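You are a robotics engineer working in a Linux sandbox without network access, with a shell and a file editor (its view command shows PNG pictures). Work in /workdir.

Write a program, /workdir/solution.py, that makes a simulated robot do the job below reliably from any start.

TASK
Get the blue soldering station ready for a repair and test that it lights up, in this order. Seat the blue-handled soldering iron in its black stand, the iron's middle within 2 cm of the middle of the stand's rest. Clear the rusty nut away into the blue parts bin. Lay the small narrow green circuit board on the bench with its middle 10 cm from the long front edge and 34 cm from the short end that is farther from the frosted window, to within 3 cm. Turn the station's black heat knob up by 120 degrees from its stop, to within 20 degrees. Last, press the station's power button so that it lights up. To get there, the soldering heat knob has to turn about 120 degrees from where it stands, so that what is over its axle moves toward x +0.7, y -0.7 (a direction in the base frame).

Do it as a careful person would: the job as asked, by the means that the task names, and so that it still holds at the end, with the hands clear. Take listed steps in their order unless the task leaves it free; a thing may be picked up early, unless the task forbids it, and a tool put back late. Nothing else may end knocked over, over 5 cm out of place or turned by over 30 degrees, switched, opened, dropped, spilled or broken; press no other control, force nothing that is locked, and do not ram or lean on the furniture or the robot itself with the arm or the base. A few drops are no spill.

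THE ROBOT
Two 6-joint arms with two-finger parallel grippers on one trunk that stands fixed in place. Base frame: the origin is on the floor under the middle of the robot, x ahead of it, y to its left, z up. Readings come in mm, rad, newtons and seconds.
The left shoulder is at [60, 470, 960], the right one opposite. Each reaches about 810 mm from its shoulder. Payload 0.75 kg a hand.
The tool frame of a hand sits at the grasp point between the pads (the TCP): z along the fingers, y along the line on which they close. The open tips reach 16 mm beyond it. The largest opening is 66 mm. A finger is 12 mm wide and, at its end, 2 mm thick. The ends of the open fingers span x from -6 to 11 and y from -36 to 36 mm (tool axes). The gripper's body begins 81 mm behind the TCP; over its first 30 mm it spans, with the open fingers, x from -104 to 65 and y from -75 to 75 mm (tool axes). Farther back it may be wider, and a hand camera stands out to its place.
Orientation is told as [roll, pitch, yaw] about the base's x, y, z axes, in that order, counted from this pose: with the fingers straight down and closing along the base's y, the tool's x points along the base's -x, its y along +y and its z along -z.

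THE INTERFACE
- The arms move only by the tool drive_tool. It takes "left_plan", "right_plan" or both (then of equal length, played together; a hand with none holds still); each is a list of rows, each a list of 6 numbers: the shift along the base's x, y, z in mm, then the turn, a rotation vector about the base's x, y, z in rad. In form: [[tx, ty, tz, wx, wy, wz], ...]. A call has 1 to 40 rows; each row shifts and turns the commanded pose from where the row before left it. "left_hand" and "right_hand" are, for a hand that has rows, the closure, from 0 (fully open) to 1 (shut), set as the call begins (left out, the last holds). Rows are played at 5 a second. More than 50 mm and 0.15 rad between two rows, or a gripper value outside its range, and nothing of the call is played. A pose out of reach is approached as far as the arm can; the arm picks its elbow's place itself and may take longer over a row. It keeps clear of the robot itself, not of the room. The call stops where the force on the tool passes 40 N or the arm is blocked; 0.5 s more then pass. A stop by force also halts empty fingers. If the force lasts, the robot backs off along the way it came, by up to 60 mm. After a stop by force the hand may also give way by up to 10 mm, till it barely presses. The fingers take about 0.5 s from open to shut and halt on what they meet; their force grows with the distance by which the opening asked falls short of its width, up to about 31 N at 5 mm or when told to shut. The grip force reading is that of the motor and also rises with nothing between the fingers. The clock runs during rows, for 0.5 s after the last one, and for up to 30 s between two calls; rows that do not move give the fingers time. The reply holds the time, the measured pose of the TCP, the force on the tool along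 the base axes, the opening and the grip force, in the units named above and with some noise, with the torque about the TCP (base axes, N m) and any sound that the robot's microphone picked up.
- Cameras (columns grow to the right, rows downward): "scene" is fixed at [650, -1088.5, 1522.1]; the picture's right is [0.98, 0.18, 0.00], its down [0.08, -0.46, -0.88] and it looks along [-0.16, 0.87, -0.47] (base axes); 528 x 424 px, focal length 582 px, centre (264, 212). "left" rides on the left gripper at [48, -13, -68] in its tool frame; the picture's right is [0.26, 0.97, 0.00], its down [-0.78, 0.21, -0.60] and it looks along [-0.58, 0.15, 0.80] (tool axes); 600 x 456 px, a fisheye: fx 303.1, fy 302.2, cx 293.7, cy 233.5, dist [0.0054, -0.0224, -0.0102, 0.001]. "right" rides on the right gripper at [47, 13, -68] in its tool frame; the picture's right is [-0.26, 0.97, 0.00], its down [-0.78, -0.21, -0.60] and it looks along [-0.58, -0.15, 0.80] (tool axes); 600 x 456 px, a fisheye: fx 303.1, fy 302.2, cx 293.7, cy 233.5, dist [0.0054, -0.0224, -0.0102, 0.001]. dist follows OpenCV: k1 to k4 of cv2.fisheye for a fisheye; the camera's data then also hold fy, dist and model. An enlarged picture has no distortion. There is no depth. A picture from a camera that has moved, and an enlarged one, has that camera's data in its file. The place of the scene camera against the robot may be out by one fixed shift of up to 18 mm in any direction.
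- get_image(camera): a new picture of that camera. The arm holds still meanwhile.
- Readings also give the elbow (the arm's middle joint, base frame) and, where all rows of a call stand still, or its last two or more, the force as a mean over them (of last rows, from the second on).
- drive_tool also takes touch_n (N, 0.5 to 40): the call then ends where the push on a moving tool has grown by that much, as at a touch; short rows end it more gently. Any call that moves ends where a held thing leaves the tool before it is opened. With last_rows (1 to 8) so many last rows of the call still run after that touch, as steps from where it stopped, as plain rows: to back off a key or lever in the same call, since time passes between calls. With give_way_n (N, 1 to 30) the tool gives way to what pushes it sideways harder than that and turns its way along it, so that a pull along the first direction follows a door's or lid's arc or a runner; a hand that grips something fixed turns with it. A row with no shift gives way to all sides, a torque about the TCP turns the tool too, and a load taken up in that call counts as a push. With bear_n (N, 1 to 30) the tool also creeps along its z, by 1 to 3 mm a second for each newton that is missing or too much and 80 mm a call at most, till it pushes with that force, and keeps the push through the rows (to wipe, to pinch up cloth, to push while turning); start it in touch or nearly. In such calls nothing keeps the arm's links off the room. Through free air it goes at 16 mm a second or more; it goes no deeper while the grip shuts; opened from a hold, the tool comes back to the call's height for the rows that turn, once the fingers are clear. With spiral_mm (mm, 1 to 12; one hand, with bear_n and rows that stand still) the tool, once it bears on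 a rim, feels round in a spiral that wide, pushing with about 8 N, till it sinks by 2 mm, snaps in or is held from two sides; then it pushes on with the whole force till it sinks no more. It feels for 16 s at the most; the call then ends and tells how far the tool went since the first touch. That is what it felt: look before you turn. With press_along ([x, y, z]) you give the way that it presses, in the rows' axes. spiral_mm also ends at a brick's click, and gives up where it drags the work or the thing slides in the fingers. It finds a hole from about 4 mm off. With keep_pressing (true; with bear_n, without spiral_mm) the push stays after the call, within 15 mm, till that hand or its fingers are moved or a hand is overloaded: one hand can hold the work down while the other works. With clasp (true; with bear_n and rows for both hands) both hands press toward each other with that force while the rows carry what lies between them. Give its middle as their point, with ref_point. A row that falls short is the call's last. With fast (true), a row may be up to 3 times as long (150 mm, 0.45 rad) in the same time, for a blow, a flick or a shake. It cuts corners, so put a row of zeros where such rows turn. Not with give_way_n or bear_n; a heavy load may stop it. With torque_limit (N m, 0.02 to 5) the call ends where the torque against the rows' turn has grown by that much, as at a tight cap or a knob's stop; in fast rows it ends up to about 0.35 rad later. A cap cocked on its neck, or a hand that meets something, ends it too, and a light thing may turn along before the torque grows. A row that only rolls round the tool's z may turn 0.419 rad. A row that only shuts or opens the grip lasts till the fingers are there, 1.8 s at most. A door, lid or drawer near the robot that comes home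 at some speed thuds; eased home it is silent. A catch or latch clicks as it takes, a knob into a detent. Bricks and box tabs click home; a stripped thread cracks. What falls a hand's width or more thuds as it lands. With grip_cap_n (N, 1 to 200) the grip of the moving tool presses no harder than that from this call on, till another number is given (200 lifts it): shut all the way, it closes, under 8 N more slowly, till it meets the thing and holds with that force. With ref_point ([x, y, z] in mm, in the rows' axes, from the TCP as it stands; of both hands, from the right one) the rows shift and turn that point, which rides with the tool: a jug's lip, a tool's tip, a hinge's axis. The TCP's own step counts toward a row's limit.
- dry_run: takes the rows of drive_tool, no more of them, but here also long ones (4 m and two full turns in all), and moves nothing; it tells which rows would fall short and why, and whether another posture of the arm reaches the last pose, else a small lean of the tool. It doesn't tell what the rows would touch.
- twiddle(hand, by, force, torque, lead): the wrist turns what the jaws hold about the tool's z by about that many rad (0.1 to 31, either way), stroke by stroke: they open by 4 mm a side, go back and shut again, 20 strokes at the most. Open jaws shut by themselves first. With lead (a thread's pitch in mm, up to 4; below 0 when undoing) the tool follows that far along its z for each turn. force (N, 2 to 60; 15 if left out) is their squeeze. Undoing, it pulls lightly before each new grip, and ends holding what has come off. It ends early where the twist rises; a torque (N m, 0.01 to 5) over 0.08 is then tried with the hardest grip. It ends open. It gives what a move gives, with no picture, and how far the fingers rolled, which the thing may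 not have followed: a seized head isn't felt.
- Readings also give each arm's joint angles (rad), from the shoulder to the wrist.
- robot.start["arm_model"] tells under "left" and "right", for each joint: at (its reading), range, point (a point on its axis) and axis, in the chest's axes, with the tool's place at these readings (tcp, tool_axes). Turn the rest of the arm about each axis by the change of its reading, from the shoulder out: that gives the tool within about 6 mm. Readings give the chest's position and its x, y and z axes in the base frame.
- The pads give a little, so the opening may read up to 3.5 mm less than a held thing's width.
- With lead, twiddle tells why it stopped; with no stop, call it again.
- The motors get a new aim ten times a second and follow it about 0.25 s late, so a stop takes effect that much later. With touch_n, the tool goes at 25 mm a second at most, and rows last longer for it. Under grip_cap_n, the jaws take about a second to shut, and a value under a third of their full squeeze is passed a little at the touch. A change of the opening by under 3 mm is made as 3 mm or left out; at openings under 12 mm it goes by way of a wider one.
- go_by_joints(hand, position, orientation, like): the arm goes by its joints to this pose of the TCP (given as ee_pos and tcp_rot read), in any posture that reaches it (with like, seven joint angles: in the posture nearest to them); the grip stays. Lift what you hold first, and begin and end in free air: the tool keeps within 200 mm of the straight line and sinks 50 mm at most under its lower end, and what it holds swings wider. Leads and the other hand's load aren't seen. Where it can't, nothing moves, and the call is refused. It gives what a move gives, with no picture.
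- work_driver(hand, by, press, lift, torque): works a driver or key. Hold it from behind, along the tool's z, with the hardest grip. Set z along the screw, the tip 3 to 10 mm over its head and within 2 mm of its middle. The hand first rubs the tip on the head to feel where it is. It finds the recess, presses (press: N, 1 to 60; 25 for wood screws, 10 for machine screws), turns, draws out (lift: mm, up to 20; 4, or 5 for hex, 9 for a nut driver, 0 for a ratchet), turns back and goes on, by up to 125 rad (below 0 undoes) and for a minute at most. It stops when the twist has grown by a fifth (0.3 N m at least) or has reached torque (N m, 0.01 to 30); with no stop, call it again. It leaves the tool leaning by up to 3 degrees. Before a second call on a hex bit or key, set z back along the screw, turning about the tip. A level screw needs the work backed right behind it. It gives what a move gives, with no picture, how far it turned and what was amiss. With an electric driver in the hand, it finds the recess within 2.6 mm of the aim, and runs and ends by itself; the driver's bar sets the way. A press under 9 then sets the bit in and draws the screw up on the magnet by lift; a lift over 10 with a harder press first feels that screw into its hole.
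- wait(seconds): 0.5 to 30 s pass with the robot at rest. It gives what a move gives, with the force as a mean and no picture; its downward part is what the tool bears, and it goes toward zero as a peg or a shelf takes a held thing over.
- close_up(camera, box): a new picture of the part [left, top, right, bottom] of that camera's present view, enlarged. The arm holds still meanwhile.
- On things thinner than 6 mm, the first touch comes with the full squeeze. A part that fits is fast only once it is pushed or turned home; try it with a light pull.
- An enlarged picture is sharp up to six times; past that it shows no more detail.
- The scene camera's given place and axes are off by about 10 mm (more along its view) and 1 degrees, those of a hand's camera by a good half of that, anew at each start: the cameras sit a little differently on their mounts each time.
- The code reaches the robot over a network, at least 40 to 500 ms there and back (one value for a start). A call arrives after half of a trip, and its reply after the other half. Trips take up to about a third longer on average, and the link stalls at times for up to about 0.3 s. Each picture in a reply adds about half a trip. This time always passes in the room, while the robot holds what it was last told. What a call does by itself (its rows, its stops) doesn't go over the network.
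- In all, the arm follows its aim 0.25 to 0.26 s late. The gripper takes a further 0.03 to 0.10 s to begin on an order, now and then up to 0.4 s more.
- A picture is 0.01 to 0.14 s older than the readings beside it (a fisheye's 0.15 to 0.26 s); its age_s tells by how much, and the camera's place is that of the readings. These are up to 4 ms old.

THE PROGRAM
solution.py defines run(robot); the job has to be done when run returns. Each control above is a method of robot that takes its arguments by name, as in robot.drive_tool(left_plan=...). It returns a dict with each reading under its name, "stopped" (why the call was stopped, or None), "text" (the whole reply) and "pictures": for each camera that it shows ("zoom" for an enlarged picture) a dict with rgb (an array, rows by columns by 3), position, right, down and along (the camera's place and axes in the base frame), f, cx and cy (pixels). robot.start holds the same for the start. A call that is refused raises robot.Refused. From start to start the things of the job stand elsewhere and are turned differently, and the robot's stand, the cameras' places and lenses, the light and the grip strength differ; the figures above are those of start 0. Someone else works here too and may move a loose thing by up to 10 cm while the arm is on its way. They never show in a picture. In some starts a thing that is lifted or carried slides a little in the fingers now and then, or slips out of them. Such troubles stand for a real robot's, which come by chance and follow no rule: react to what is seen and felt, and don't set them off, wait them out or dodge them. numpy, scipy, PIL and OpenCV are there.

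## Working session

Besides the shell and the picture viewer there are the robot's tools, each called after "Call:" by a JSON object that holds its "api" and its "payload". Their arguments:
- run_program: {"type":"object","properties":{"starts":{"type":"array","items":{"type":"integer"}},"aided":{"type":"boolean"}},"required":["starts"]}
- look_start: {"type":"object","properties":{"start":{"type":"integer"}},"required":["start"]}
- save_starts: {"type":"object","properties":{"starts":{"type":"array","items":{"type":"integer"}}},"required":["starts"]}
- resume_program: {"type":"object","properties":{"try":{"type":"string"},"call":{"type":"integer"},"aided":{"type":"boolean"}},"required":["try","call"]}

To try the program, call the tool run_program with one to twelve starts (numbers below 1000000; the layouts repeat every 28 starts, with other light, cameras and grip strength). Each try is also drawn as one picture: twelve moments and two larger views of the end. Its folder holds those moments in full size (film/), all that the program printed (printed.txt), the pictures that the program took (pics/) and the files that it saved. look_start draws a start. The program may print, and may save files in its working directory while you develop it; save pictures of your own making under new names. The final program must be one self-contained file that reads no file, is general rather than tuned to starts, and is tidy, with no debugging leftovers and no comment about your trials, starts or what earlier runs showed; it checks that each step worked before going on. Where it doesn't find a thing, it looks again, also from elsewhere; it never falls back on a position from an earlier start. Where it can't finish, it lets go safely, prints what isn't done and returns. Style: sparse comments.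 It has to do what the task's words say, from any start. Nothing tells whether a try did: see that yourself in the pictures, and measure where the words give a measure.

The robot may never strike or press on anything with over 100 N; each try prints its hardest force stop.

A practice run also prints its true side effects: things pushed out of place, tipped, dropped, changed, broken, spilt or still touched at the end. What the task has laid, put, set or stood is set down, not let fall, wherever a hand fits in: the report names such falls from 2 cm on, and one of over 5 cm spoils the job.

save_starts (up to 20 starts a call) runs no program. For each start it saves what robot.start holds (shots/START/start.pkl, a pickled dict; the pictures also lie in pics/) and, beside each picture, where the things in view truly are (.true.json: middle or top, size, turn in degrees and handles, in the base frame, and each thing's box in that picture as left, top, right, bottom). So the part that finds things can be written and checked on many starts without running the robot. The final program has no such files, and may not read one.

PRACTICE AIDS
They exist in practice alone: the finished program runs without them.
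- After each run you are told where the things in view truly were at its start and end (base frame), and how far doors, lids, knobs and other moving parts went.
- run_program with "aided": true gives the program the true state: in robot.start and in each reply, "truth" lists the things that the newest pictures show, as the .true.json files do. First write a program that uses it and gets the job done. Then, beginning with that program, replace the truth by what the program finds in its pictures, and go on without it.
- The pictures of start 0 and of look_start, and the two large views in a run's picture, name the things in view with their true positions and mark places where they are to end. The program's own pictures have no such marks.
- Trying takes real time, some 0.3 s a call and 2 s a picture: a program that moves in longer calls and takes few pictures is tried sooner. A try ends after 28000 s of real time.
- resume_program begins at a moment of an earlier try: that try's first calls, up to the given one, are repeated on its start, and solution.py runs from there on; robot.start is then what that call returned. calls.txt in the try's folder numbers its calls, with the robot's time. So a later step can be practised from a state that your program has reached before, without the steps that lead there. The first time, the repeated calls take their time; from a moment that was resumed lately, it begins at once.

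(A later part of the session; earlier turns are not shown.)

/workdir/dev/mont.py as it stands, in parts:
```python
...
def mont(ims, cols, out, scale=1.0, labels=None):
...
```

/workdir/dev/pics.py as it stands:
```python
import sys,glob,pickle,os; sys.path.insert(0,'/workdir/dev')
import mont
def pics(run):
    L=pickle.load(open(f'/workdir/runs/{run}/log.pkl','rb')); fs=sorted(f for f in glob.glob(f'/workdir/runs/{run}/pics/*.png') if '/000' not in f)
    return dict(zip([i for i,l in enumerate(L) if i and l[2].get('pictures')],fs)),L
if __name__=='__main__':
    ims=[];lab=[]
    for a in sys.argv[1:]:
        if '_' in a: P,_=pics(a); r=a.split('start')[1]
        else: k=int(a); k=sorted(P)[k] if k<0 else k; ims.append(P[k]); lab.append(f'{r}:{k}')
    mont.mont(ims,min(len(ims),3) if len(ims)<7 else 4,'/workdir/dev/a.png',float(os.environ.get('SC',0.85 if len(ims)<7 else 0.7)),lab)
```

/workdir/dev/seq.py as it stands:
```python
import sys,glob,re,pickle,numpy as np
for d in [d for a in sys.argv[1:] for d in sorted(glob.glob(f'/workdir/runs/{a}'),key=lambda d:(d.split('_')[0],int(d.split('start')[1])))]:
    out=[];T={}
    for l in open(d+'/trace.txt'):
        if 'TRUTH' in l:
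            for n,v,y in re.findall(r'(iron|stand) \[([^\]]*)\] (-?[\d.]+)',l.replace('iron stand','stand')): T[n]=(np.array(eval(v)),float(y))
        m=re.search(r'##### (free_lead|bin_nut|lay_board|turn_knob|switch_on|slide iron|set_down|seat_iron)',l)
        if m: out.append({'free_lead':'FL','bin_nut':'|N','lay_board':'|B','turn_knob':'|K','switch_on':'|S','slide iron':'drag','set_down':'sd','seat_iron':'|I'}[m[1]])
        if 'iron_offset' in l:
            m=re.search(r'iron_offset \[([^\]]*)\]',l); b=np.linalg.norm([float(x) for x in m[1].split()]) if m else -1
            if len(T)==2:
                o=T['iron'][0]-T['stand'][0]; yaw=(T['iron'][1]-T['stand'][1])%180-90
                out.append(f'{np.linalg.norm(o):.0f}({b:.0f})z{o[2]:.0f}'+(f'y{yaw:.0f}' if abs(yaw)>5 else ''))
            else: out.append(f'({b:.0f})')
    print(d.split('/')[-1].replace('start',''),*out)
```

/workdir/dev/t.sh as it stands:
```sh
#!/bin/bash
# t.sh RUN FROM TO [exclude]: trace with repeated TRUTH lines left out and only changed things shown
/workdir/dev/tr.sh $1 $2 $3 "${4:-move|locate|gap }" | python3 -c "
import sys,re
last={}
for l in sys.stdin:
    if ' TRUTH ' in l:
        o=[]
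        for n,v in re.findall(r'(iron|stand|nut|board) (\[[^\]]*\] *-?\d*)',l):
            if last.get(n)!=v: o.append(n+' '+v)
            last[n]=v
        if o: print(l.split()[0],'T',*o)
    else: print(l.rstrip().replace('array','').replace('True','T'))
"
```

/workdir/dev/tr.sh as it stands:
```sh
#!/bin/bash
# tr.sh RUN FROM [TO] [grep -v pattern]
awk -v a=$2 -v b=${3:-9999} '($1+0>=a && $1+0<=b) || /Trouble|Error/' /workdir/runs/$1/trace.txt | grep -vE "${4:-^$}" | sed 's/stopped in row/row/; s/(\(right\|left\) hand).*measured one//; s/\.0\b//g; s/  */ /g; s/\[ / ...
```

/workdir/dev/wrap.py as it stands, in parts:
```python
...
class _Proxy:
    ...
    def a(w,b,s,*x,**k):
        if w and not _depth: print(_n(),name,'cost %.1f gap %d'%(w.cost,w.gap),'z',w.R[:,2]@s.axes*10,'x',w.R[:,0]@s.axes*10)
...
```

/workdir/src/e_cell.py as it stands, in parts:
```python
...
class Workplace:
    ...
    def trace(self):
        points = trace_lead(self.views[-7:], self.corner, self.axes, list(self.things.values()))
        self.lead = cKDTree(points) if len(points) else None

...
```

View /workdir/dev/a.png

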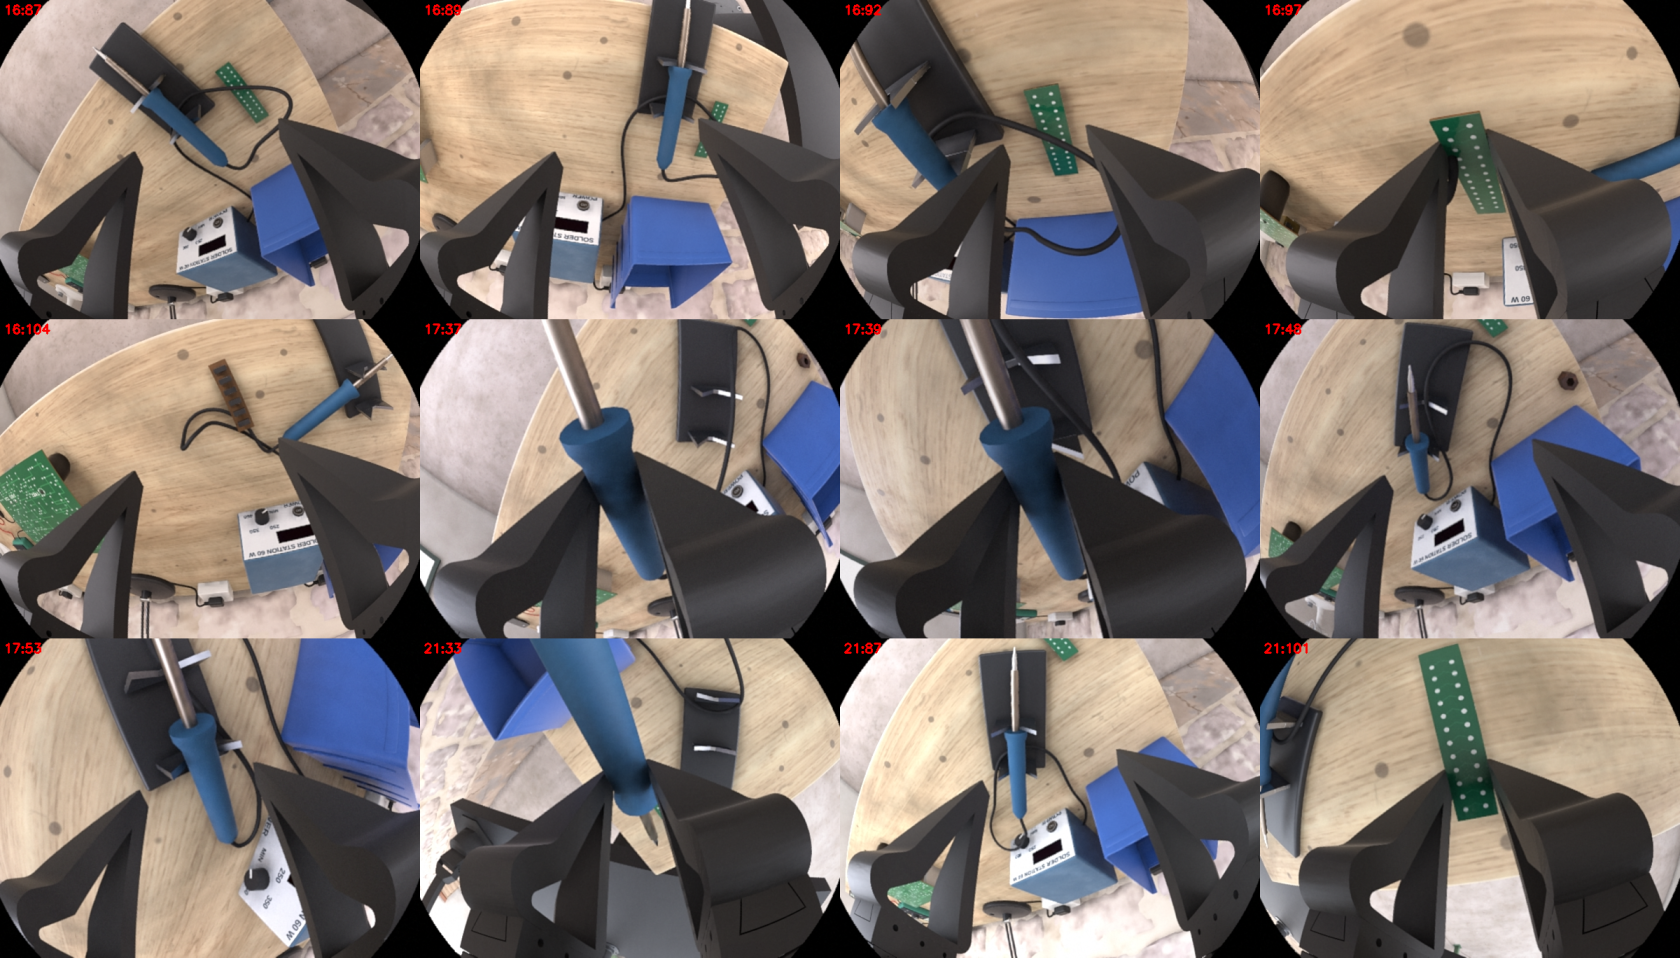

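```bash
cd /workdir; cat dev/mont.py dev/sets.py dev/collect.py dev/replay.py; ls runs | sed 's/_start.*//' | uniq -c | tail -8; ls runs | grep -E '^01[6-9]' | tr '\n' ' '; python3 dev/seq.py '017*' '018*' '019*'; df -h . | tail -1
```

```text
import cv2, numpy as np, sys
def mont(ims, cols, out, scale=1.0, labels=None):
    ims=[cv2.imread(i) if isinstance(i,str) else i for i in ims]
    h=max(i.shape[0] for i in ims); w=max(i.shape[1] for i in ims)
    rows=(len(ims)+cols-1)//cols
    M=np.zeros((rows*h,cols*w,3),np.uint8)
    for k,i in enumerate(ims):
        i=i.copy()
        if labels: cv2.putText(i,str(labels[k]),(5,20),0,0.6,(0,0,255),2)
        M[k//cols*h:k//cols*h+i.shape[0],k%cols*w:k%cols*w+i.shape[1]]=i
    if scale!=1: M=cv2.resize(M,None,fx=scale,fy=scale,interpolation=cv2.INTER_AREA if scale<1 else cv2.INTER_CUBIC)
    cv2.imwrite(out,M)
if __name__=='__main__':
    out=sys.argv[1]; cols=int(sys.argv[2]); sc=float(sys.argv[3]); fs=sys.argv[4:]
    mont(fs,cols,out,sc,[f.split('/')[-3][-10:]+'/'+f.split('/')[-1][:-4] if f.count('/')>1 else f for f in fs])
import sys,glob,pickle,os,copy; sys.path.insert(0,'/workdir/dev')
import numpy as np,cv2,mont
exec(''.join(open(f).read() for f in sorted(glob.glob('/workdir/src/*.py'))))
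exec('def overlay'+open('/workdir/dev/prep.py').read().split('def overlay')[1])
np.set_printoptions(precision=1,suppress=True,linewidth=200)
class Set:
    def __init__(s,run):
        s.run=run; s.D=pickle.load(open(f'/workdir/dev/sets/{run}.pkl','rb')); s.corner,s.axes=s.D['corner'],s.D['axes']; s.cams={}
        for side,d in s.D['cams'].items():
            c=Camera.__new__(Camera); vars(c).update(d); s.cams[side]=c
        s.keys=sorted(s.D['views'])
    def view(s,k):
        d=s.D['views'][k]; return View(d['side'],s.cams[d['side']],d['image'],d['q'],d['gap'],d['offset'])
    def things(s,k): return {globals()[n]:Thing(globals()[n],p,R) for n,(p,R) in s.D['views'][k]['things'].items()}
    def truth(s,k,name):
        return next((t for t in s.D['views'][k]['truth'] or [] if t['name']==name),None)
def sets(*pats):
    for p in pats or ['*']:
        for f in sorted(glob.glob(f'/workdir/dev/sets/{p}.pkl')): yield Set(os.path.basename(f)[:-4])
"""collect.py RUN... : stores light copies of the views of runs, with the believed things and the truth, in dev/sets/RUN.pkl"""
import sys,os,pickle,glob; sys.path.insert(0,'/workdir/dev')
import numpy as np
from replay import replay
def one(run):
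    out=f'/workdir/dev/sets/{run}.pkl'
    if os.path.exists(out): return
    try: N,job,views,snaps,L=replay(run)
    except Exception as e: print(run,'failed',repr(e)); return
    names={v:k for k,v in N.items() if isinstance(v,N['Shape'])}
    D=dict(corner=job.corner,axes=job.axes,cams={a.side:dict(vars(a.camera)) for a in (job.left,job.right)},views={})
    for k,v in views.items():
        th=snaps[max(k,min(i for i in snaps if len(snaps[i][0])>1))][0] if k in snaps else {}
        D['views'][k]=dict(side=v.side,image=v.image,q=v.q,gap=v.gap,offset=v.offset,things={names[s]:(t.p,t.R) for s,t in th.items()},truth=L[k][2].get('truth'))
    pickle.dump(D,open(out,'wb')); print(run,len(views))
if __name__=='__main__':
    os.makedirs('/workdir/dev/sets',exist_ok=True)
    runs=[os.path.basename(d) for a in sys.argv[1:] for d in glob.glob('/workdir/runs/'+a)]
    for r in runs: one(r)
"""Offline replay of a run with the sources given (default: the run's own solution.py). Keeps a snapshot per picture."""
import sys,glob,pickle,re,os,copy,time; sys.path.insert(0,'/workdir/dev')
import numpy as np, cv2, mont
class End(Exception): pass
def load(run):
    d=glob.glob(f'/workdir/runs/{run}')[0]; L=pickle.load(open(d+'/log.pkl','rb'))
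    files=sorted(f for f in glob.glob(d+'/pics/*.png') if not os.path.basename(f).startswith('000'))
    for k,p in L[0][2]['pictures'].items(): p['rgb']=cv2.imread(f'{d}/pics/000_{k}.png')[...,::-1].copy()
    it=iter(files)
    for n,k,o in L[1:]:
        for c,p in o.get('pictures',{}).items(): p['rgb']=cv2.imread(next(it))[...,::-1].copy()
    return d,L
class Fake:
    class Refused(Exception): pass
    def __init__(s,L,stop=None): s.L=L; s.i=0; s.start=L[0][2]; s.stop=min(stop or len(L),len(L)); s.before=lambda i:None
    def __getattr__(s,name):
        def call(**k):
            s.before(s.i); s.i+=1
            if s.i>=s.stop or s.L[s.i][0]!=name: raise End(s.i)
            if 'refused' in s.L[s.i][2]: raise s.Refused(s.L[s.i][2]['refused'])
            return s.L[s.i][2]
        return call
def replay(run,stop=None,src=None):
    d,L=load(run); code=open(d+'/solution.py').read().split('# ===== practice')[0] if src is None else ''.join(open(f).read() for f in sorted(glob.glob('/workdir/src/*.py')))
    full=open(d+'/solution.py').read()
    if '\ndef _run(' in full: code+='\n_n=_say=lambda *a:0\ndef run('+full.split('\ndef _run(')[1]
    N={}; exec(code,N); exec('def overlay'+open('/workdir/dev/prep.py').read().split('def overlay')[1],N)
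    R=Fake(L,stop); jobs=[]; snaps={}; init=N['Job'].__init__
    def i2(s,r): init(s,r); jobs.append(s)
    N['Job'].__init__=i2
    vinit=N['View'].__init__; views={}
    def v2(s,*a,**k):
        vinit(s,*a,**k)
        for i in range(R.i,0,-1):
            if any(p['rgb'] is s.image for p in L[i][2].get('pictures',{}).values()): views[i]=s; break
    N['View'].__init__=v2
    def before(i):
        j=jobs[0]; th=dict(j.things)
        for a in (j.left,j.right):
            if a.load is not None: p,Rr=a.pose; th[a.load.shape]=N['Thing'](a.load.shape,p+Rr@a.load.p,Rr@a.load.R)
        snaps[i]=(th,None if j.lead is None else np.array(j.lead.data),{a.side:(a.q.copy(),a.gap) for a in (j.left,j.right)})
    R.before=before
    try: N['run'](R)
    except End: pass
    except N['Trouble'] as e: print('Trouble',e)
    before(R.i)
    return N,jobs[0],views,snaps,L
if __name__=='__main__':
    # replay.py RUN [first last] : overlays
    a=[int(x) for x in sys.argv[2:]] or [12,999]
    N,job,views,snaps,L=replay(sys.argv[1],stop=None if a[-1]>900 else max(a)+2)
    keys=[k for k in sorted(views) if (a[0]<=k<=a[1] if len(a)==2 else k in a)][:12]; ims=[]
    for k in keys:
        th,lead,_=snaps[max(k,min(i for i in snaps if len(snaps[i][0])>1))]; im=N['overlay'](views[k],list(th.values()))
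        if lead is not None and os.environ.get('LEAD'):
            for p in views[k].pixel(lead[::3]): cv2.circle(im,tuple(map(int,p)),1,(0,255,255),-1)
        ims.append(im)
    mont.mont(ims,min(3,len(ims)) if len(ims)<10 else 4,'/workdir/dev/a.png',float(os.environ.get('SC',0.85 if len(ims)<7 else 0.7)),keys)
      2 012
      4 013
      4 014
     12 015
      6 016
     12 017
     12 018
     11 019
016_start0 016_start13 016_start18 016_start23 016_start3 016_start8 017_start0 017_start10 017_start11 017_start15 017_start16 017_start17 017_start2 017_start20 017_start21 017_start27 017_start3 017_start8 018_start11 018_start16 018_start17 018_start18 018_start19 018_start2 018_start21 018_start22 018_start24 018_start27 018_start6 018_start8 019_start1 019_start12 019_start13 019_start14 019_start23 019_start25 019_start26 019_start4 019_start5 019_start7 019_start9 017_0 |I 9(10)z5 |N 9(9)z5 |B 9(10)z5 |K 9(9)z5 |S 9(9)z5
017_2 |I drag 79(78)z-5 FL 78(79)z-5 FL
017_3 |I 18(16)z17y10 FL 16(11)z16 |N 16(15)z16 |B 16(14)z16 |K 16(16)z16 |S 16(16)z16
017_8 |I 9(10)z5 |N 9(10)z5 |B 9(11)z5 |K 9(67)z5 |I 28(51)z8
017_10 |I drag 9(9)z5 |N 9(12)z5 |B 9(10)z5 |K 9(11)z5 |S 9(9)z5
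017_11 |I
017_15 |I 17(18)z11 FL 9(9)z6 |N 9(10)z6 |B 9(13)z6 |K 9(11)z6 |S 9(10)z6
017_16 |I 10(8)z6 |N
017_17 |I 9(10)z6 |N 9(10)z6 |B
017_20 |I 13(12)z5 |N 13(13)z5 |B 13(12)z5 |K 13(11)z5 |S 13(12)z5
017_21 |I 9(10)z5 |N 9(10)z5 |B 9(11)z5 |K
017_27 |I 9(11)z5 |N
018_2 |I drag 13(12)z7 |N 13(12)z7 |B 13(11)z7 |K 13(13)z7 |S 13(12)z7
018_6 |I 15(16)z9 |N 15(15)z9 |B 22(19)z13y21 |K 22(19)z13y21 |S 22(18)z13y21
018_8 |I 10(12)z7 |N 10(12)z7 |B 10(12)z7 |K 10(11)z7 |S 10(11)z7
018_11 |I 14(13)z11y12 |N 14(14)z11y12 |B 14(14)z11y12 |K 14(14)z11y12 |S 14(14)z11y12
018_16 sd |I 9(9)z5 |N 9(11)z5 |B
018_17 |I 26(25)z12y7
018_18 |I 20(21)z19y11 FL sd
018_19 |I 9(10)z6 |N 9(11)z6 |B 9(11)z6 |K 9(11)z6 |S 9(10)z8
018_21 |I 9(10)z5 |N 9(10)z5 |B 9(10)z5 |K
018_22 sd |I 14(12)z5 |N 14(12)z5 |B 14(12)z5 |K 14(12)z5 |S 14(13)z5
018_24 sd |I 11(13)z8 |N sd
018_27 sd |I 9(12)z5 |N 9(11)z5 |B 9(11)z5 |K 9(10)z5 |S 9(10)z5
019_1 |I 14(13)z5 |N 14(13)z5 |B 14(13)z5 |K 14(13)z5 |S 14(14)z5
019_4 |I 12(12)z6 |N 12(13)z6 |B 12(12)z6 |K 12(12)z6 |S 12(12)z6
019_5 |I 11(11)z5 |N 952(239)z-811y-26 948(242)z-811y-40 |I drag
019_7 |I 14(13)z5 |N 14(13)z5 |B 14(13)z5 |K 14(13)z5 |S 14(13)z5
019_9 |I sd 287(286)z-20y75 sd 138(138)z-20y27 14(12)z5 |N
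019_12 |I 12(13)z11 |N 12(15)z11 |B 12(16)z11 |K 12(15)z11 |S 12(14)z11
019_13 |I 13(13)z6 |N 13(16)z6 |B 81(81)z-20y75 81(80)z-20y75 |I 14(17)z10 |K 19(19)z13y13 |S 19(19)z13y13 19(16)z13y13
019_14 |I 13(13)z5 |N 13(11)z5 |B 13(13)z5 |K 13(12)z5 |S 13(12)z5
019_23 |I 17(22)z17y-6 FL 13(12)z5 |N 13(13)z5 |B 13(13)z5 |K 13(12)z5 |S 13(13)z5
019_25 |I 12(12)z5 |N 12(13)z5 |B 12(12)z5 |K 12(12)z5 |S 12(12)z5
019_26 |I 12(11)z5 |N 12(12)z5 |B 12(11)z5 |K 12(11)z5 |S 12(11)z5
/dev/vda        252G  3.4G   78G   5% /
```

```bash
cd /workdir; cat > dev/ov.py <<'E'
"""ov.py MARK K RUN... : the K-th picture after the first trace line that holds MARK (negative: before it)"""
import sys,glob,os; sys.path.insert(0,'/workdir/dev')
from pics import pics
import mont
mark,k=sys.argv[1],int(sys.argv[2]); ims=[];lab=[]
for r in [os.path.basename(d) for a in sys.argv[3:] for d in sorted(glob.glob('/workdir/runs/'+a.replace(':','_start')),key=lambda d:int(d.split('start')[1]))]:
    P,_=pics(r); n=[int(l.split()[0]) for l in open(f'/workdir/runs/{r}/trace.txt') if mark in l and l.split()[0].isdigit()]
    if not n: continue
    ks=[i for i in sorted(P) if i>n[0]] if k>=0 else [i for i in sorted(P) if i<=n[0]]
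    ims.append(P[ks[k]]); lab.append(f"{r.split('start')[1]}:{ks[k]}")
mont.mont(ims,4 if len(ims)<13 else 5,'/workdir/dev/a.png',0.7 if len(ims)<13 else 0.62,lab)
E
python3 dev/ov.py iron_offset -2 017:0 019:1 018:2 017:3 019:4 019:5 018:6 019:7 018:8 019:9 017:10 018:11 019:12 019:13 019:14; cp dev/a.png dev/b.png; python3 dev/ov.py iron_offset -2 017:15 018:16 018:17 018:18 018:19 017:20 018:21 018:22 019:23 018:24 019:25 019:26 018:27 017:17 017:21
```

```text
(no output)
```

View /workdir/dev/b.png

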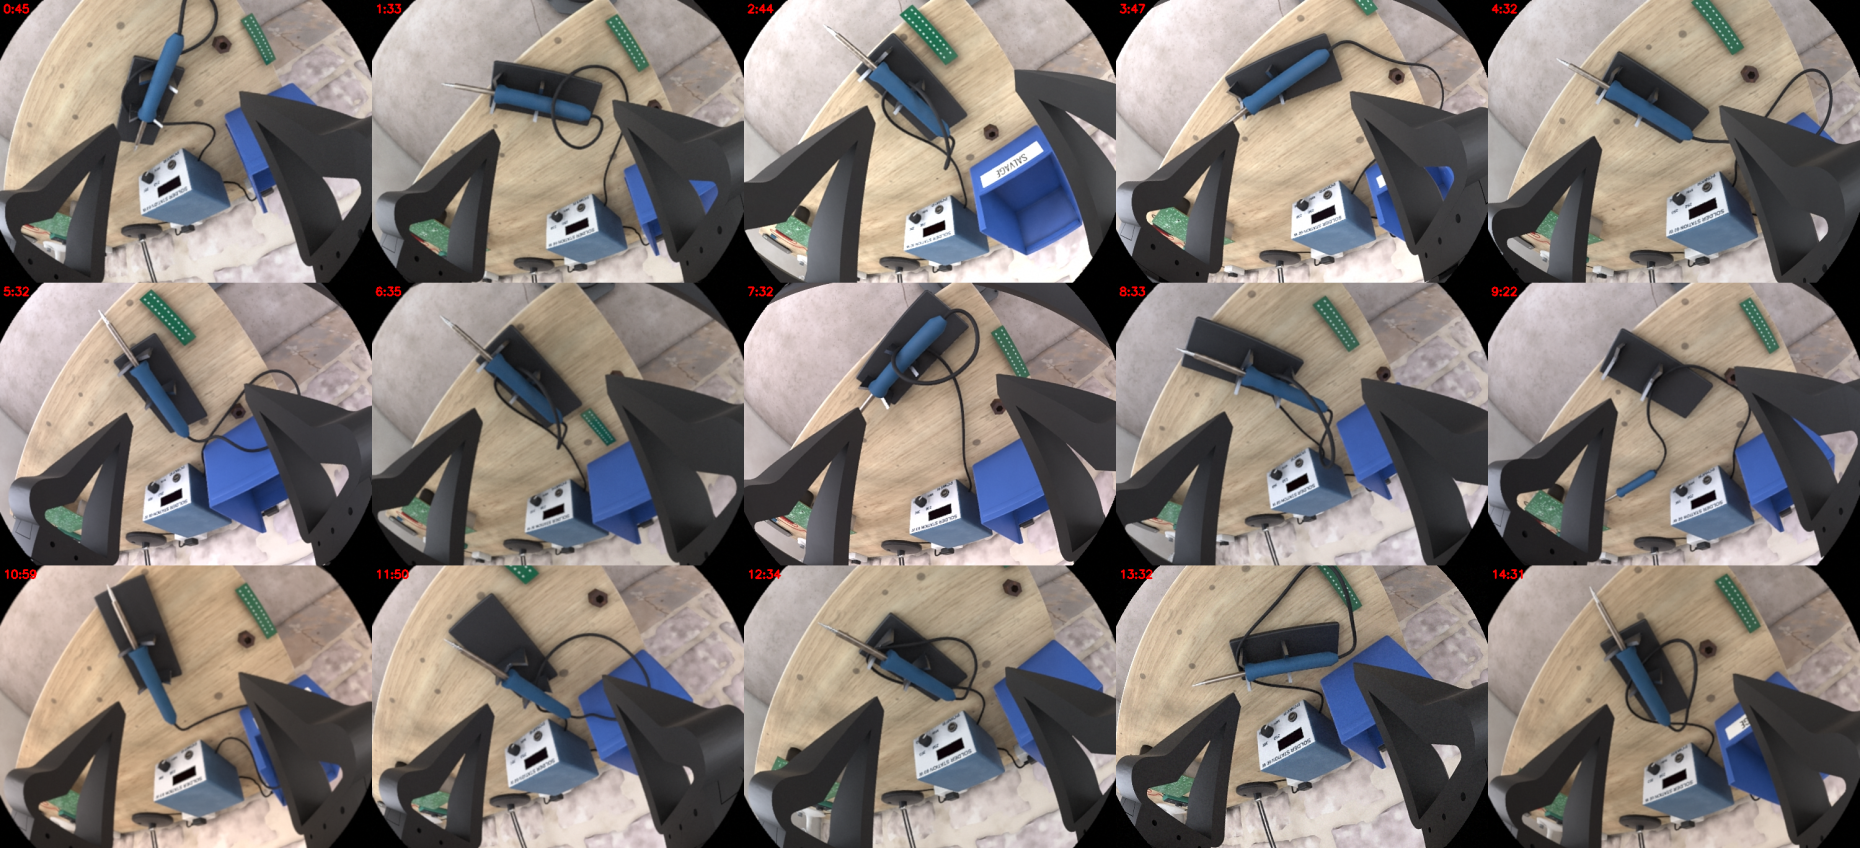

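View /workdir/dev/a.png

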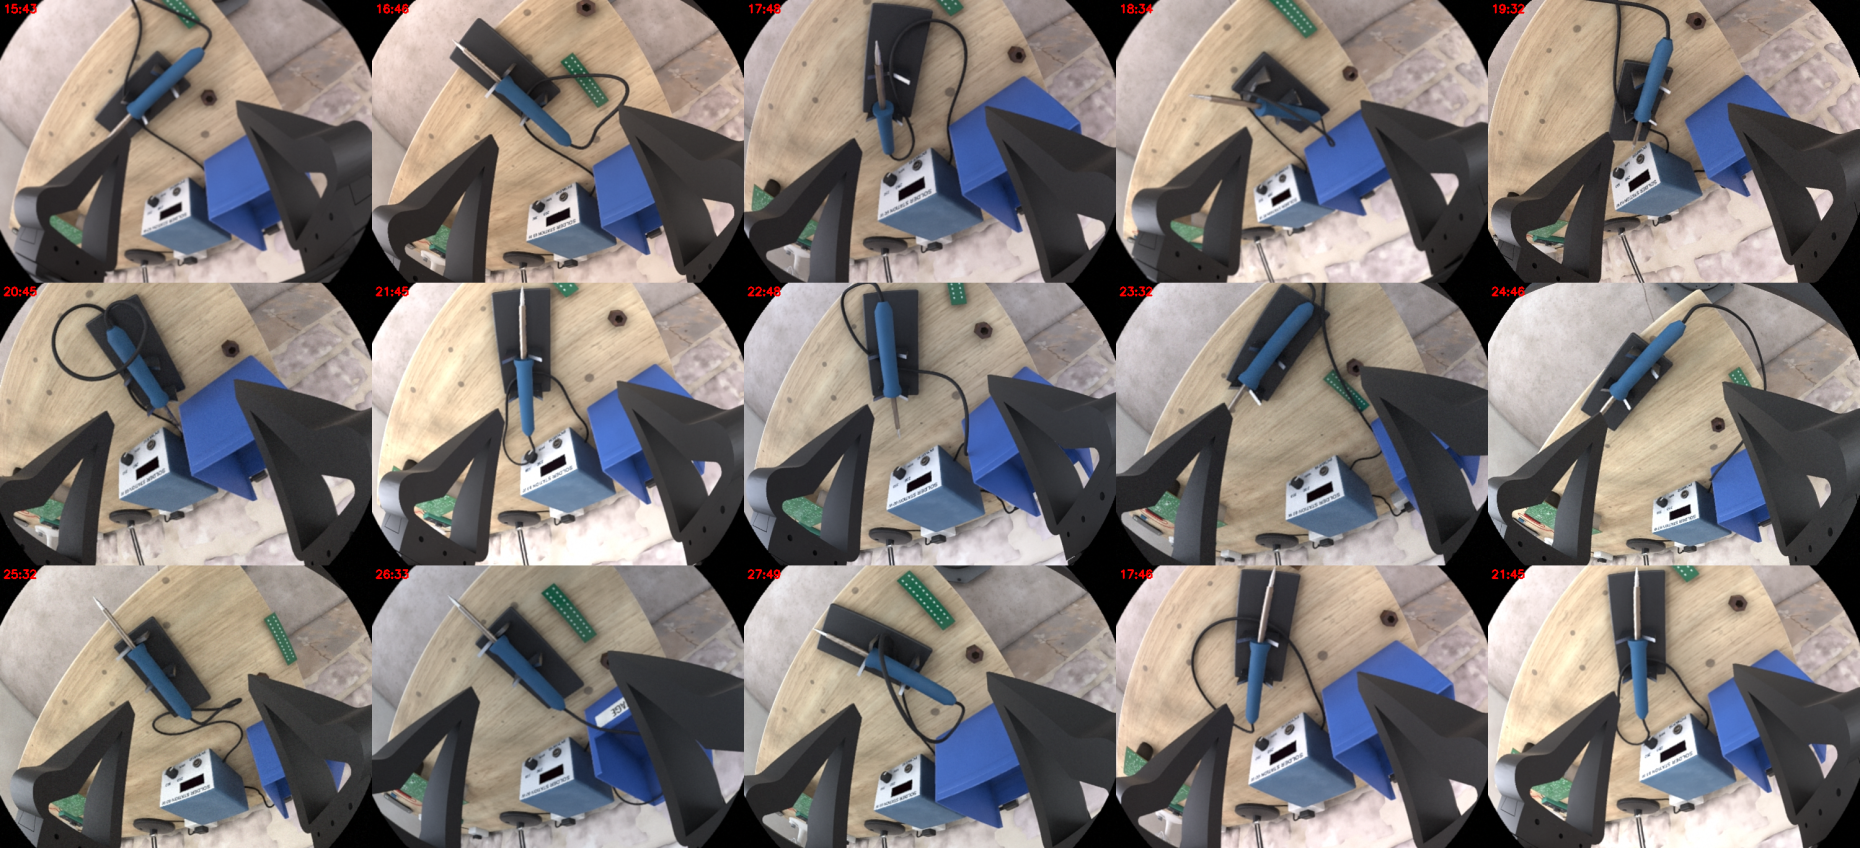

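```bash
cd /workdir; dev/t.sh 018_start21 116 172 'locate' | cut -c1-120 | head -60; SC=0.7 python3 dev/pics.py 018_start21 114 116 119 128 136 146 148 157
```

```text
116 T iron [451,-119,936] -176 stand [459,-119,931] 95 nut [600,80,910] 161 board [541,-253,903] 45
116 find stand T [187.3 142.4 31 ] yaw -131 q 0.75 seen 0.82 moved [0.3 1.1 0 ]
116 find iron T [181.6 135.8 35.5] yaw -131 q 0.83 seen 1.00 moved [-0.8 0.8 -0.9]
116 iron_offset [8.7 -0 4.5] strayed 31 ('q 0.83','dir',([9.9,0 ,-1.2]))
116 ##### turn_knob
117 gap 34 -> 33.9 0
117 stroke_way cost 20.3 gap 34 z [2.4 5.5 -8 ] x [1.8 -8.3 -5.2]
118 move R 14 at [606 -122 971] err [1.2 -1.8 -4.3] F [-10 -8 -0] gap 33.9
119 pointer -116.0
119 stroke_way cost 19.8 gap 34 z [2.4 5.5 -8 ] x [1.8 -8.3 -5.2]
121 move R 3 calls 2 at [616 -115 957] err [-0.8 -0.1 -0.7] F [12 10 -2] gap 33.9
123 move R 5 calls 2 at [629 -109 945] err [-1 1.4 4.8] F [-7 -2 11] gap 33.1
124 gap 0 -> 26.1 21.5
125 gap 34 -> 33.9 0.3
126 move R 6 at [603 -119 979] err [-0.9 0.3 -2.3] F [23 15 1] gap 33.9
126 stroke_way cost 19.8 gap 34 z [2.4 5.5 -8 ] x [1.8 -8.3 -5.2]
127 move R 4 at [604 -121 974] err [-0.5 -0.6 -1.3] F [24 17 3] gap 33.9
128 T iron [487,-117,941] -170
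128 pointer -122
128 stroke_way cost 19.9 gap 34 z [2.5 5.5 -8 ] x [1.7 -8.4 -5.2]
130 move R 3 calls 2 at [616 -114 956] err [-0.9 -0.1 -1.2] F [5 3 -7] gap 33.9
131 move R 5 at [629 -110 939] err [-0.8 -0.5 -0.5] F [-30 -20 -1] gap 33.5
132 gap 0 -> 25 20.9
133 gap 34 -> 33.9 0
134 move R 6 at [603 -118 974] err [-0.8 0.2 -1.1] F [23 17 1] gap 33.9
134 stroke_way cost 19.9 gap 34 z [2.5 5.5 -8 ] x [1.7 -8.4 -5.2]
135 move R 4 at [604 -120 974] err [-0.9 -0.8 -1.2] F [18 15 1] gap 33.9
136 T iron [491,-116,940] -172
136 pointer -121
136 stroke_way cost 21.8 gap 34 z [2 5.9 -7.8] x [1.7 -8.1 -5.7]
139 move R 4 calls 3 at [621 -117 957] err [0.4 0.3 0.1] F [16 13 -2] gap 33.9
141 move R 5 calls 2 at [634 -112 937] err [0.8 -1.6 -2 ] F [-26 -17 0] gap 33.9
142 gap 0 -> 25 21.7
143 gap 34 -> 33.9 0
144 move R 6 at [610 -123 969] err [0.5 -0 -3.2] F [16 11 -3] gap 33.9
144 stroke_way cost 21.8 gap 34 z [2 5.9 -7.8] x [1.7 -8.1 -5.7]
145 move R 4 at [608 -123 973] err [0.8 0.2 -1.6] F [23 16 2] gap 33.9
146 T iron [495,-115,939] -173
146 pointer -125.0
146 stroke_way cost 23.9 gap 34 z [0.2 7.5 -6.7] x [1 -6.7 -7.4]
147 move R 9 at [614 -138 967] err [0.2 -1.5 -1.6] F [3 2 6] gap 33.9
148 stroke_way cost 22.7 gap 34 z [2.2 6 -7.7] x [2.1 -8 -5.6]
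150 move R 5 calls 2 at [623 -116 959] err [-0.5 0.9 0.9] F [24 16 0] gap 33.9
152 move R 5 calls 2 at [637 -111 938] err [0.6 0.1 -2.8] F [14 10 -4] gap 33.9
153 gap 0 -> 25 22.1
154 gap 34 -> 33.9 0
155 move R 6 at [609 -122 975] err [-0.3 0.6 -0.9] F [22 14 0] gap 33.9
155 stroke_way cost 22.7 gap 34 z [2.2 6 -7.7] x [2.1 -8 -5.6]
156 move R 4 at [610 -123 975] err [-0.4 -0.3 -0.5] F [14 10 -2] gap 33.9
157 T iron [495,-116,940] -175
157 pointer -122
157 stroke_way cost 23.9 gap 34 z [0.2 7.5 -6.7] x [1 -6.6 -7.4]
158 move R 9 at [615 -139 968] err [0.1 -1.8 -0.4] F [3 3 5] gap 33.9
159 stroke_way cost 22.4 gap 34 z [1.8 6.3 -7.5] x [1.8 -7.7 -6.1]
163 move R 4 calls 4 at [623 -119 956] err [-0.1 0.6 -1 ] F [-20 -13 -3] gap 33.9
165 move R 5 calls 2 at [637 -112 940] err [0.3 -0.4 -0.1] F [25 16 0] gap 33.9
166 gap 0 -> 25.4 22.4
167 gap 34 -> 34.3 0.1
168 move R 6 at [611 -126 973] err [1.4 0.8 -1.2] F [22 13 1] gap 34.3
168 stroke_way cost 22.4 gap 34 z [1.8 6.3 -7.5] x [1.8 -7.7 -6.1]
```

View /workdir/dev/a.png

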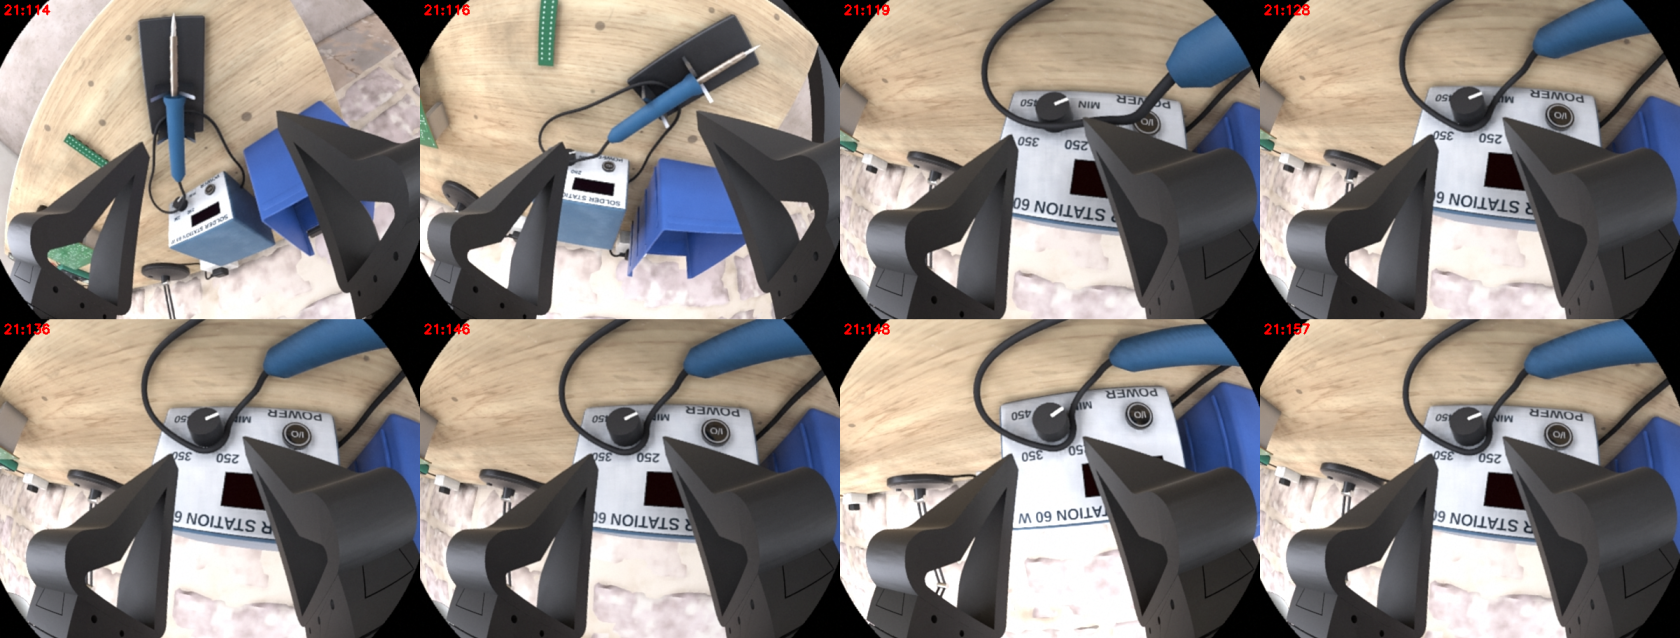

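```bash
cd /workdir; cat dev/plan.py dev/truth.py; cat dev/p4.py; sed -n 1,35p dev/p1.py
```

```text
import sys,glob,pickle,time; sys.path.insert(0,'/workdir/dev')
import truth as TR
exec(''.join(open(f).read() for f in sorted(glob.glob('/workdir/src/*.py'))))
np.set_printoptions(precision=1,suppress=True,linewidth=200)
class Rb: start=pickle.load(open('/workdir/shots/0/start.pkl','rb'))
def job(i):
    T=TR.things(i); j=Job(Rb); j.corner=TR.corner(T); j.axes=rz(-np.pi/4)
    P=lambda n:np.array(T[n].get('centre') or T[n].get('top'),float); Y=lambda n,a=0:rz(np.radians(T[n]['yaw']+a))
    j.things[IRON]=Thing(IRON,P('soldering iron'),Y('soldering iron'))
    j.things[STAND]=Thing(STAND,P('iron stand'),Y('iron stand',90))
    j.things[NUT]=Thing(NUT,P('rusty nut'),Y('rusty nut',30))
    j.things[BOARD]=Thing(BOARD,P('green circuit board'),Y('green circuit board'))
    j.things[BIN]=Thing(BIN,P('salvage bin'),Y('salvage bin',90))
    R=rz(np.pi/4); j.things[STATION]=Thing(STATION,P('soldering heat knob')-R@[-8,-26,0],R)
    for a in (j.left,j.right): a.read=ik(a.side,np.array([350,-200 if a is j.right else 200,1100.]),hand_rot(0))
    return j
def B(j,p): return ((p-j.corner)@j.axes)[:2].round()
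def seat_at(j,nose):
    s=j.things[STAND]; L=s.R@rz(0 if s.R[:,0]@nose>0 else np.pi)
    return Thing(IRON,s.p+L@[11,0,5],L@ry(DIP))
def c(w): return '  -' if w is None else '%3.0f'%w.cost
def tilt(w): return '  ' if w is None else '%2.0f'%np.degrees(np.arccos(-w.R[2,2]))
def held(t,w): return Thing(t.shape,(t.p-w.p)@w.R,w.R.T@t.R)
import json, numpy as np
U=np.array([1,-1,0])/2**.5; V=np.array([1,1,0])/2**.5
def things(i):
    T={}
    for j in (i%28+28,i%28):
        for c in ['scene','right','left']:
            try:
                for t in json.load(open(f'/workdir/shots/{j}/pics/000_{c}.true.json'))['things']: T[t['name']]=t
            except FileNotFoundError: pass
    return T
def corner(T):
    C=np.array(T['soldering heat knob']['centre'])-306*U-272*V; C[2]=900; return C
exec(open('/workdir/dev/plan.py').read())
for i in range(28):
    j=job(i); S=j.things[STAND]; j.nose=j.axes@[1,-.8,0]; T=seat_at(j,j.nose); st=j.things[STATION]
    tail=T.world([-120,0,0]); I=j.things[IRON]
    print(f'{i:2d} stand {B(j,S.p)} nose {np.degrees(bearing(T.R[:,0]))+45:4.0f} {"short" if T.R[:,0]@S.R[:,0]<0 else "long "} root {B(j,tail)} to button {np.linalg.norm((tail-st.world(BUTTON))[:2]):3.0f} cramp {j.cramp(S):2.0f} iron {B(j,I.p)} {np.degrees(bearing(I.R[:,0]))+45:3.0f} nut {B(j,j.things[NUT].p)} board {B(j,j.things[BOARD].p)} bin {B(j,j.things[BIN].p)} from_tail {j.from_tail(j.things[NUT]):3.0f} {j.from_tail(j.things[BOARD]):3.0f}')
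exec(open('/workdir/dev/plan.py').read())
for i in [int(a) for a in sys.argv[1:]] or range(28):
    j=job(i); t0=time.time(); I=j.things[IRON]; S=j.things[STAND]; sh=SHOULDER['right']
    j.nose=j.axes@[1,-.8,0]; j.nose=j.lying(S)[:,0]; cr=j.cramp(S)
    if cr>27:
        w=j.stand_way(S); p,R=w.p,w.R; j.right.read=j.right.solve(p,R)
        def pk(*a): j.right.load=held(S,w); return True
        def st(arm,pose,**k): arm.read=arm.solve(*pose)
        def wd(arm,g): j.things[STAND]=arm.load.held_by(*arm.pose); arm.load=None
        j.pick,j.straight,j.withdraw,j.hunt,j.trace=pk,st,wd,lambda *a:0,lambda:0
        j.slide(j.right,STAND,None,j.cramp,(16,26,36),degrees(-18,18,6)); S2=j.things[STAND]
        print(i,'SHIFT cramp %.0f -> %.0f'%(cr,j.cramp(S2)),'grip',c(w),tilt(w),B(j,S2.p)-B(j,S.p),np.degrees(rotvec(S2.R@S.R.T))[2].round()); S=S2
    w=j.iron_way(I)
    if w is None or w.cost>40: d=j.drag_way(I); print(i,'DRAG',c(d),tilt(d),d and (d.gap,held(I,d).p))
    0; out=f'{i:2d} iron d{np.linalg.norm((I.p-sh)[:2]):.0f} c{c(w)} t{tilt(w)} | stand d{np.linalg.norm((S.p-sh)[:2]):.0f}'
    nose=j.axes@[1,-.8,0]
    if w:
        s=j.seat_way(held(I,w)); out+=f' c{c(s)} t{tilt(s)}'; nose=s.R@held(I,w).R[:,0]
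    else: out+='         '
    for sg in (1,-1):
        T=seat_at(j,sg*nose); X=T.world(np.c_[np.linspace(-125,103,40),np.zeros((40,2))])
        out+=' room %3.0f'%min((distance_to(j.things[o],X)-np.where(np.arange(40)<25,10,3)).min() for o in (BIN,STATION))
    j.things[IRON]=seat_at(j,nose)
    N=j.things[NUT]; w=j.nut_way(N); out+=f' | nut d{np.linalg.norm((N.p-SHOULDER["left"])[:2]):.0f} c{c(w)} t{tilt(w)}'
    if w: j.left.load=held(N,w); w=j.bin_way(j.left.load); out+=f' bin c{c(w)}'; j.left.load=None
    del j.things[NUT]
    D=j.things[BOARD]; w=j.board_way(D); out+=f' | board c{c(w)} t{tilt(w)}'
    if w:
        j.right.load=held(D,w); j.right.read=j.right.solve(w.p,w.R); w=j.lay_way(j.right.load); out+=f' lay c{c(w)}'
        if w: j.things[BOARD]=j.right.load.held_by(w.p,w.R)
        j.right.load=None
    try: w=j.stroke_way(HEAT); out+=f' | knob d{np.linalg.norm((w.p-sh)[:2]):.0f} c{c(w)} {np.degrees(w.stroke).round()}'
    except Trouble: out+=' | knob -'
    w=j.press_way(); out+=f' press c{c(w)} t{tilt(w)}'
    print(out,flush=True)
```

```bash
cd /workdir; python3 dev/p4.py; python3 dev/ov.py 'find bin' -2 017:0 019:1 018:2 017:3 019:4 019:5 018:6 019:7 018:8 019:9 017:10 018:11 019:12 019:13 019:14; cp dev/a.png dev/b.png; python3 dev/ov.py 'find bin' -2 017:15 018:16 018:17 018:18 018:19 017:20 018:21 018:22 019:23 018:24 019:25 019:26 018:27
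```

```text
 0 stand [162. 145.] nose   28 long  root [66. 94.] to button 255 cramp  0 iron [333.  50.]   1 nut [ 54. 161.] board [ 17. 136.] bin [ 71. 397.] from_tail  51  18
 1 stand [169.  32.] nose  -53 short root [104. 118.] to button 212 cramp  0 iron [404.  80.]   0 nut [ 30. 174.] board [16. 67.] bin [ 78. 384.] from_tail  38  67
 2 stand [129.  42.] nose  -89 short root [127. 151.] to button 173 cramp  0 iron [326. 237.]   0 nut [ 80. 194.] board [65. 28.] bin [ 74. 351.] from_tail  34  54
 3 stand [188.  42.] nose  -18 short root [85. 76.] to button 256 cramp  0 iron [399.  37.]   0 nut [ 31. 154.] board [51. 34.] bin [ 84. 402.] from_tail  56   6
 4 stand [224.  73.] nose  -76 short root [198. 178.] to button 109 cramp  0 iron [432. 125.]   1 nut [ 88. 152.] board [85. 74.] bin [100. 380.] from_tail  98 114
 5 stand [136. 101.] nose -100 short root [155. 208.] to button 113 cramp  0 iron [330. 104.]   0 nut [ 78. 237.] board [69. 59.] bin [101. 379.] from_tail  65  75
 6 stand [130.  44.] nose  -91 short root [132. 152.] to button 168 cramp  0 iron [379. 239.]  -1 nut [ 34. 146.] board [101. 204.] bin [100. 380.] from_tail  82  21
 7 stand [148.  35.] nose    9 short root [41. 18.] to button 329 cramp  0 iron [336.  86.]   0 nut [ 69. 175.] board [ 12. 116.] bin [100. 379.] from_tail 135  58
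 8 stand [150.  93.] nose  -72 long  root [116. 196.] to button 152 cramp  0 iron [406.  17.]   0 nut [ 19. 225.] board [ 39. 109.] bin [ 71. 379.] from_tail  71  78
 9 stand [194.  35.] nose  -74 short root [164. 139.] to button 159 cramp  0 iron [424. 198.]   0 nut [102. 133.] board [25. 95.] bin [101. 379.] from_tail  50 124
10 stand [172. 143.] nose -103 long  root [196. 249.] to button  56 cramp 21 iron [304. 256.]   0 nut [ 49. 165.] board [ 13. 141.] bin [ 66. 392.] from_tail 121 158
11 stand [161. 185.] nose  -93 long  root [167. 293.] to button  81 cramp 31 iron [322. 140.]   0 nut [ 31. 152.] board [76. 42.] bin [ 75. 392.] from_tail 140 160
12 stand [213. 114.] nose  -84 short root [202. 222.] to button  69 cramp  2 iron [438.  27.]   1 nut [ 44. 133.] board [28. 62.] bin [ 64. 374.] from_tail 153 178
13 stand [194. 160.] nose  -34 short root [104. 221.] to button 152 cramp  1 iron [416.  41.]   0 nut [10. 42.] board [ 56. 148.] bin [100. 379.] from_tail 186  46
14 stand [170.  98.] nose -105 short root [198. 203.] to button  87 cramp  0 iron [452.  24.]   0 nut [ 91. 148.] board [ 21. 121.] bin [ 72. 370.] from_tail  78 150
15 stand [143. 104.] nose    3 long  root [35. 98.] to button 275 cramp  0 iron [363.  34.]   0 nut [ 90. 168.] board [ 54. 134.] bin [101. 379.] from_tail  53  -4
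16 stand [162.  83.] nose  -86 long  root [155. 191.] to button 124 cramp  0 iron [397.  32.]   0 nut [146. 180.] board [ 91. 131.] bin [100. 380.] from_tail  -1  55
17 stand [183. 190.] nose -123 long  root [242. 281.] to button   7 cramp 63 iron [342.  20.]   1 nut [ 27. 228.] board [63. 95.] bin [101. 379.] from_tail 163 157
18 stand [115. 114.] nose  -87 short root [109. 222.] to button 147 cramp  0 iron [396.  92.]   0 nut [ 13. 181.] board [23. 49.] bin [100. 379.] from_tail  87 101
19 stand [138. 179.] nose   29 long  root [ 44. 127.] to button 251 cramp 20 iron [400.  44.]   1 nut [ 23. 155.] board [46. 49.] bin [ 71. 406.] from_tail  20  28
20 stand [124. 195.] nose  -90 long  root [124. 303.] to button 125 cramp 76 iron [342.  58.]   0 nut [ 52. 235.] board [24. 59.] bin [100. 380.] from_tail  57 161
21 stand [187. 172.] nose -113 long  root [230. 271.] to button  17 cramp 53 iron [435. 225.]   0 nut [ 51. 165.] board [79. 62.] bin [100. 380.] from_tail 144 154
22 stand [172. 121.] nose   49 short root [101.  40.] to button 276 cramp  0 iron [381. 105.]   0 nut [ 46. 161.] board [45. 41.] bin [ 72. 367.] from_tail 108  19
23 stand [194.  70.] nose   15 short root [89. 42.] to button 281 cramp  0 iron [391.  80.]   0 nut [101. 157.] board [136. 184.] bin [ 58. 372.] from_tail  95  82
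24 stand [136.  22.] nose    9 long  root [29.  5.] to button 346 cramp  0 iron [317. 152.]   1 nut [101. 177.] board [20. 63.] bin [101. 379.] from_tail 147  15
25 stand [172.  77.] nose  -96 short root [183. 185.] to button 110 cramp  0 iron [399.  25.]   0 nut [ 67. 208.] board [  9. 169.] bin [ 75. 402.] from_tail 104 157
26 stand [165.  99.] nose  -90 short root [165. 208.] to button 106 cramp  5 iron [335. 103.]   2 nut [ 81. 194.] board [ 83. 110.] bin [ 83. 355.] from_tail  70  71
27 stand [124. 104.] nose  -72 long  root [ 91. 207.] to button 169 cramp  0 iron [409.  78.]   0 nut [ 95. 236.] board [35. 83.] bin [101. 379.] from_tail  -1  69
```

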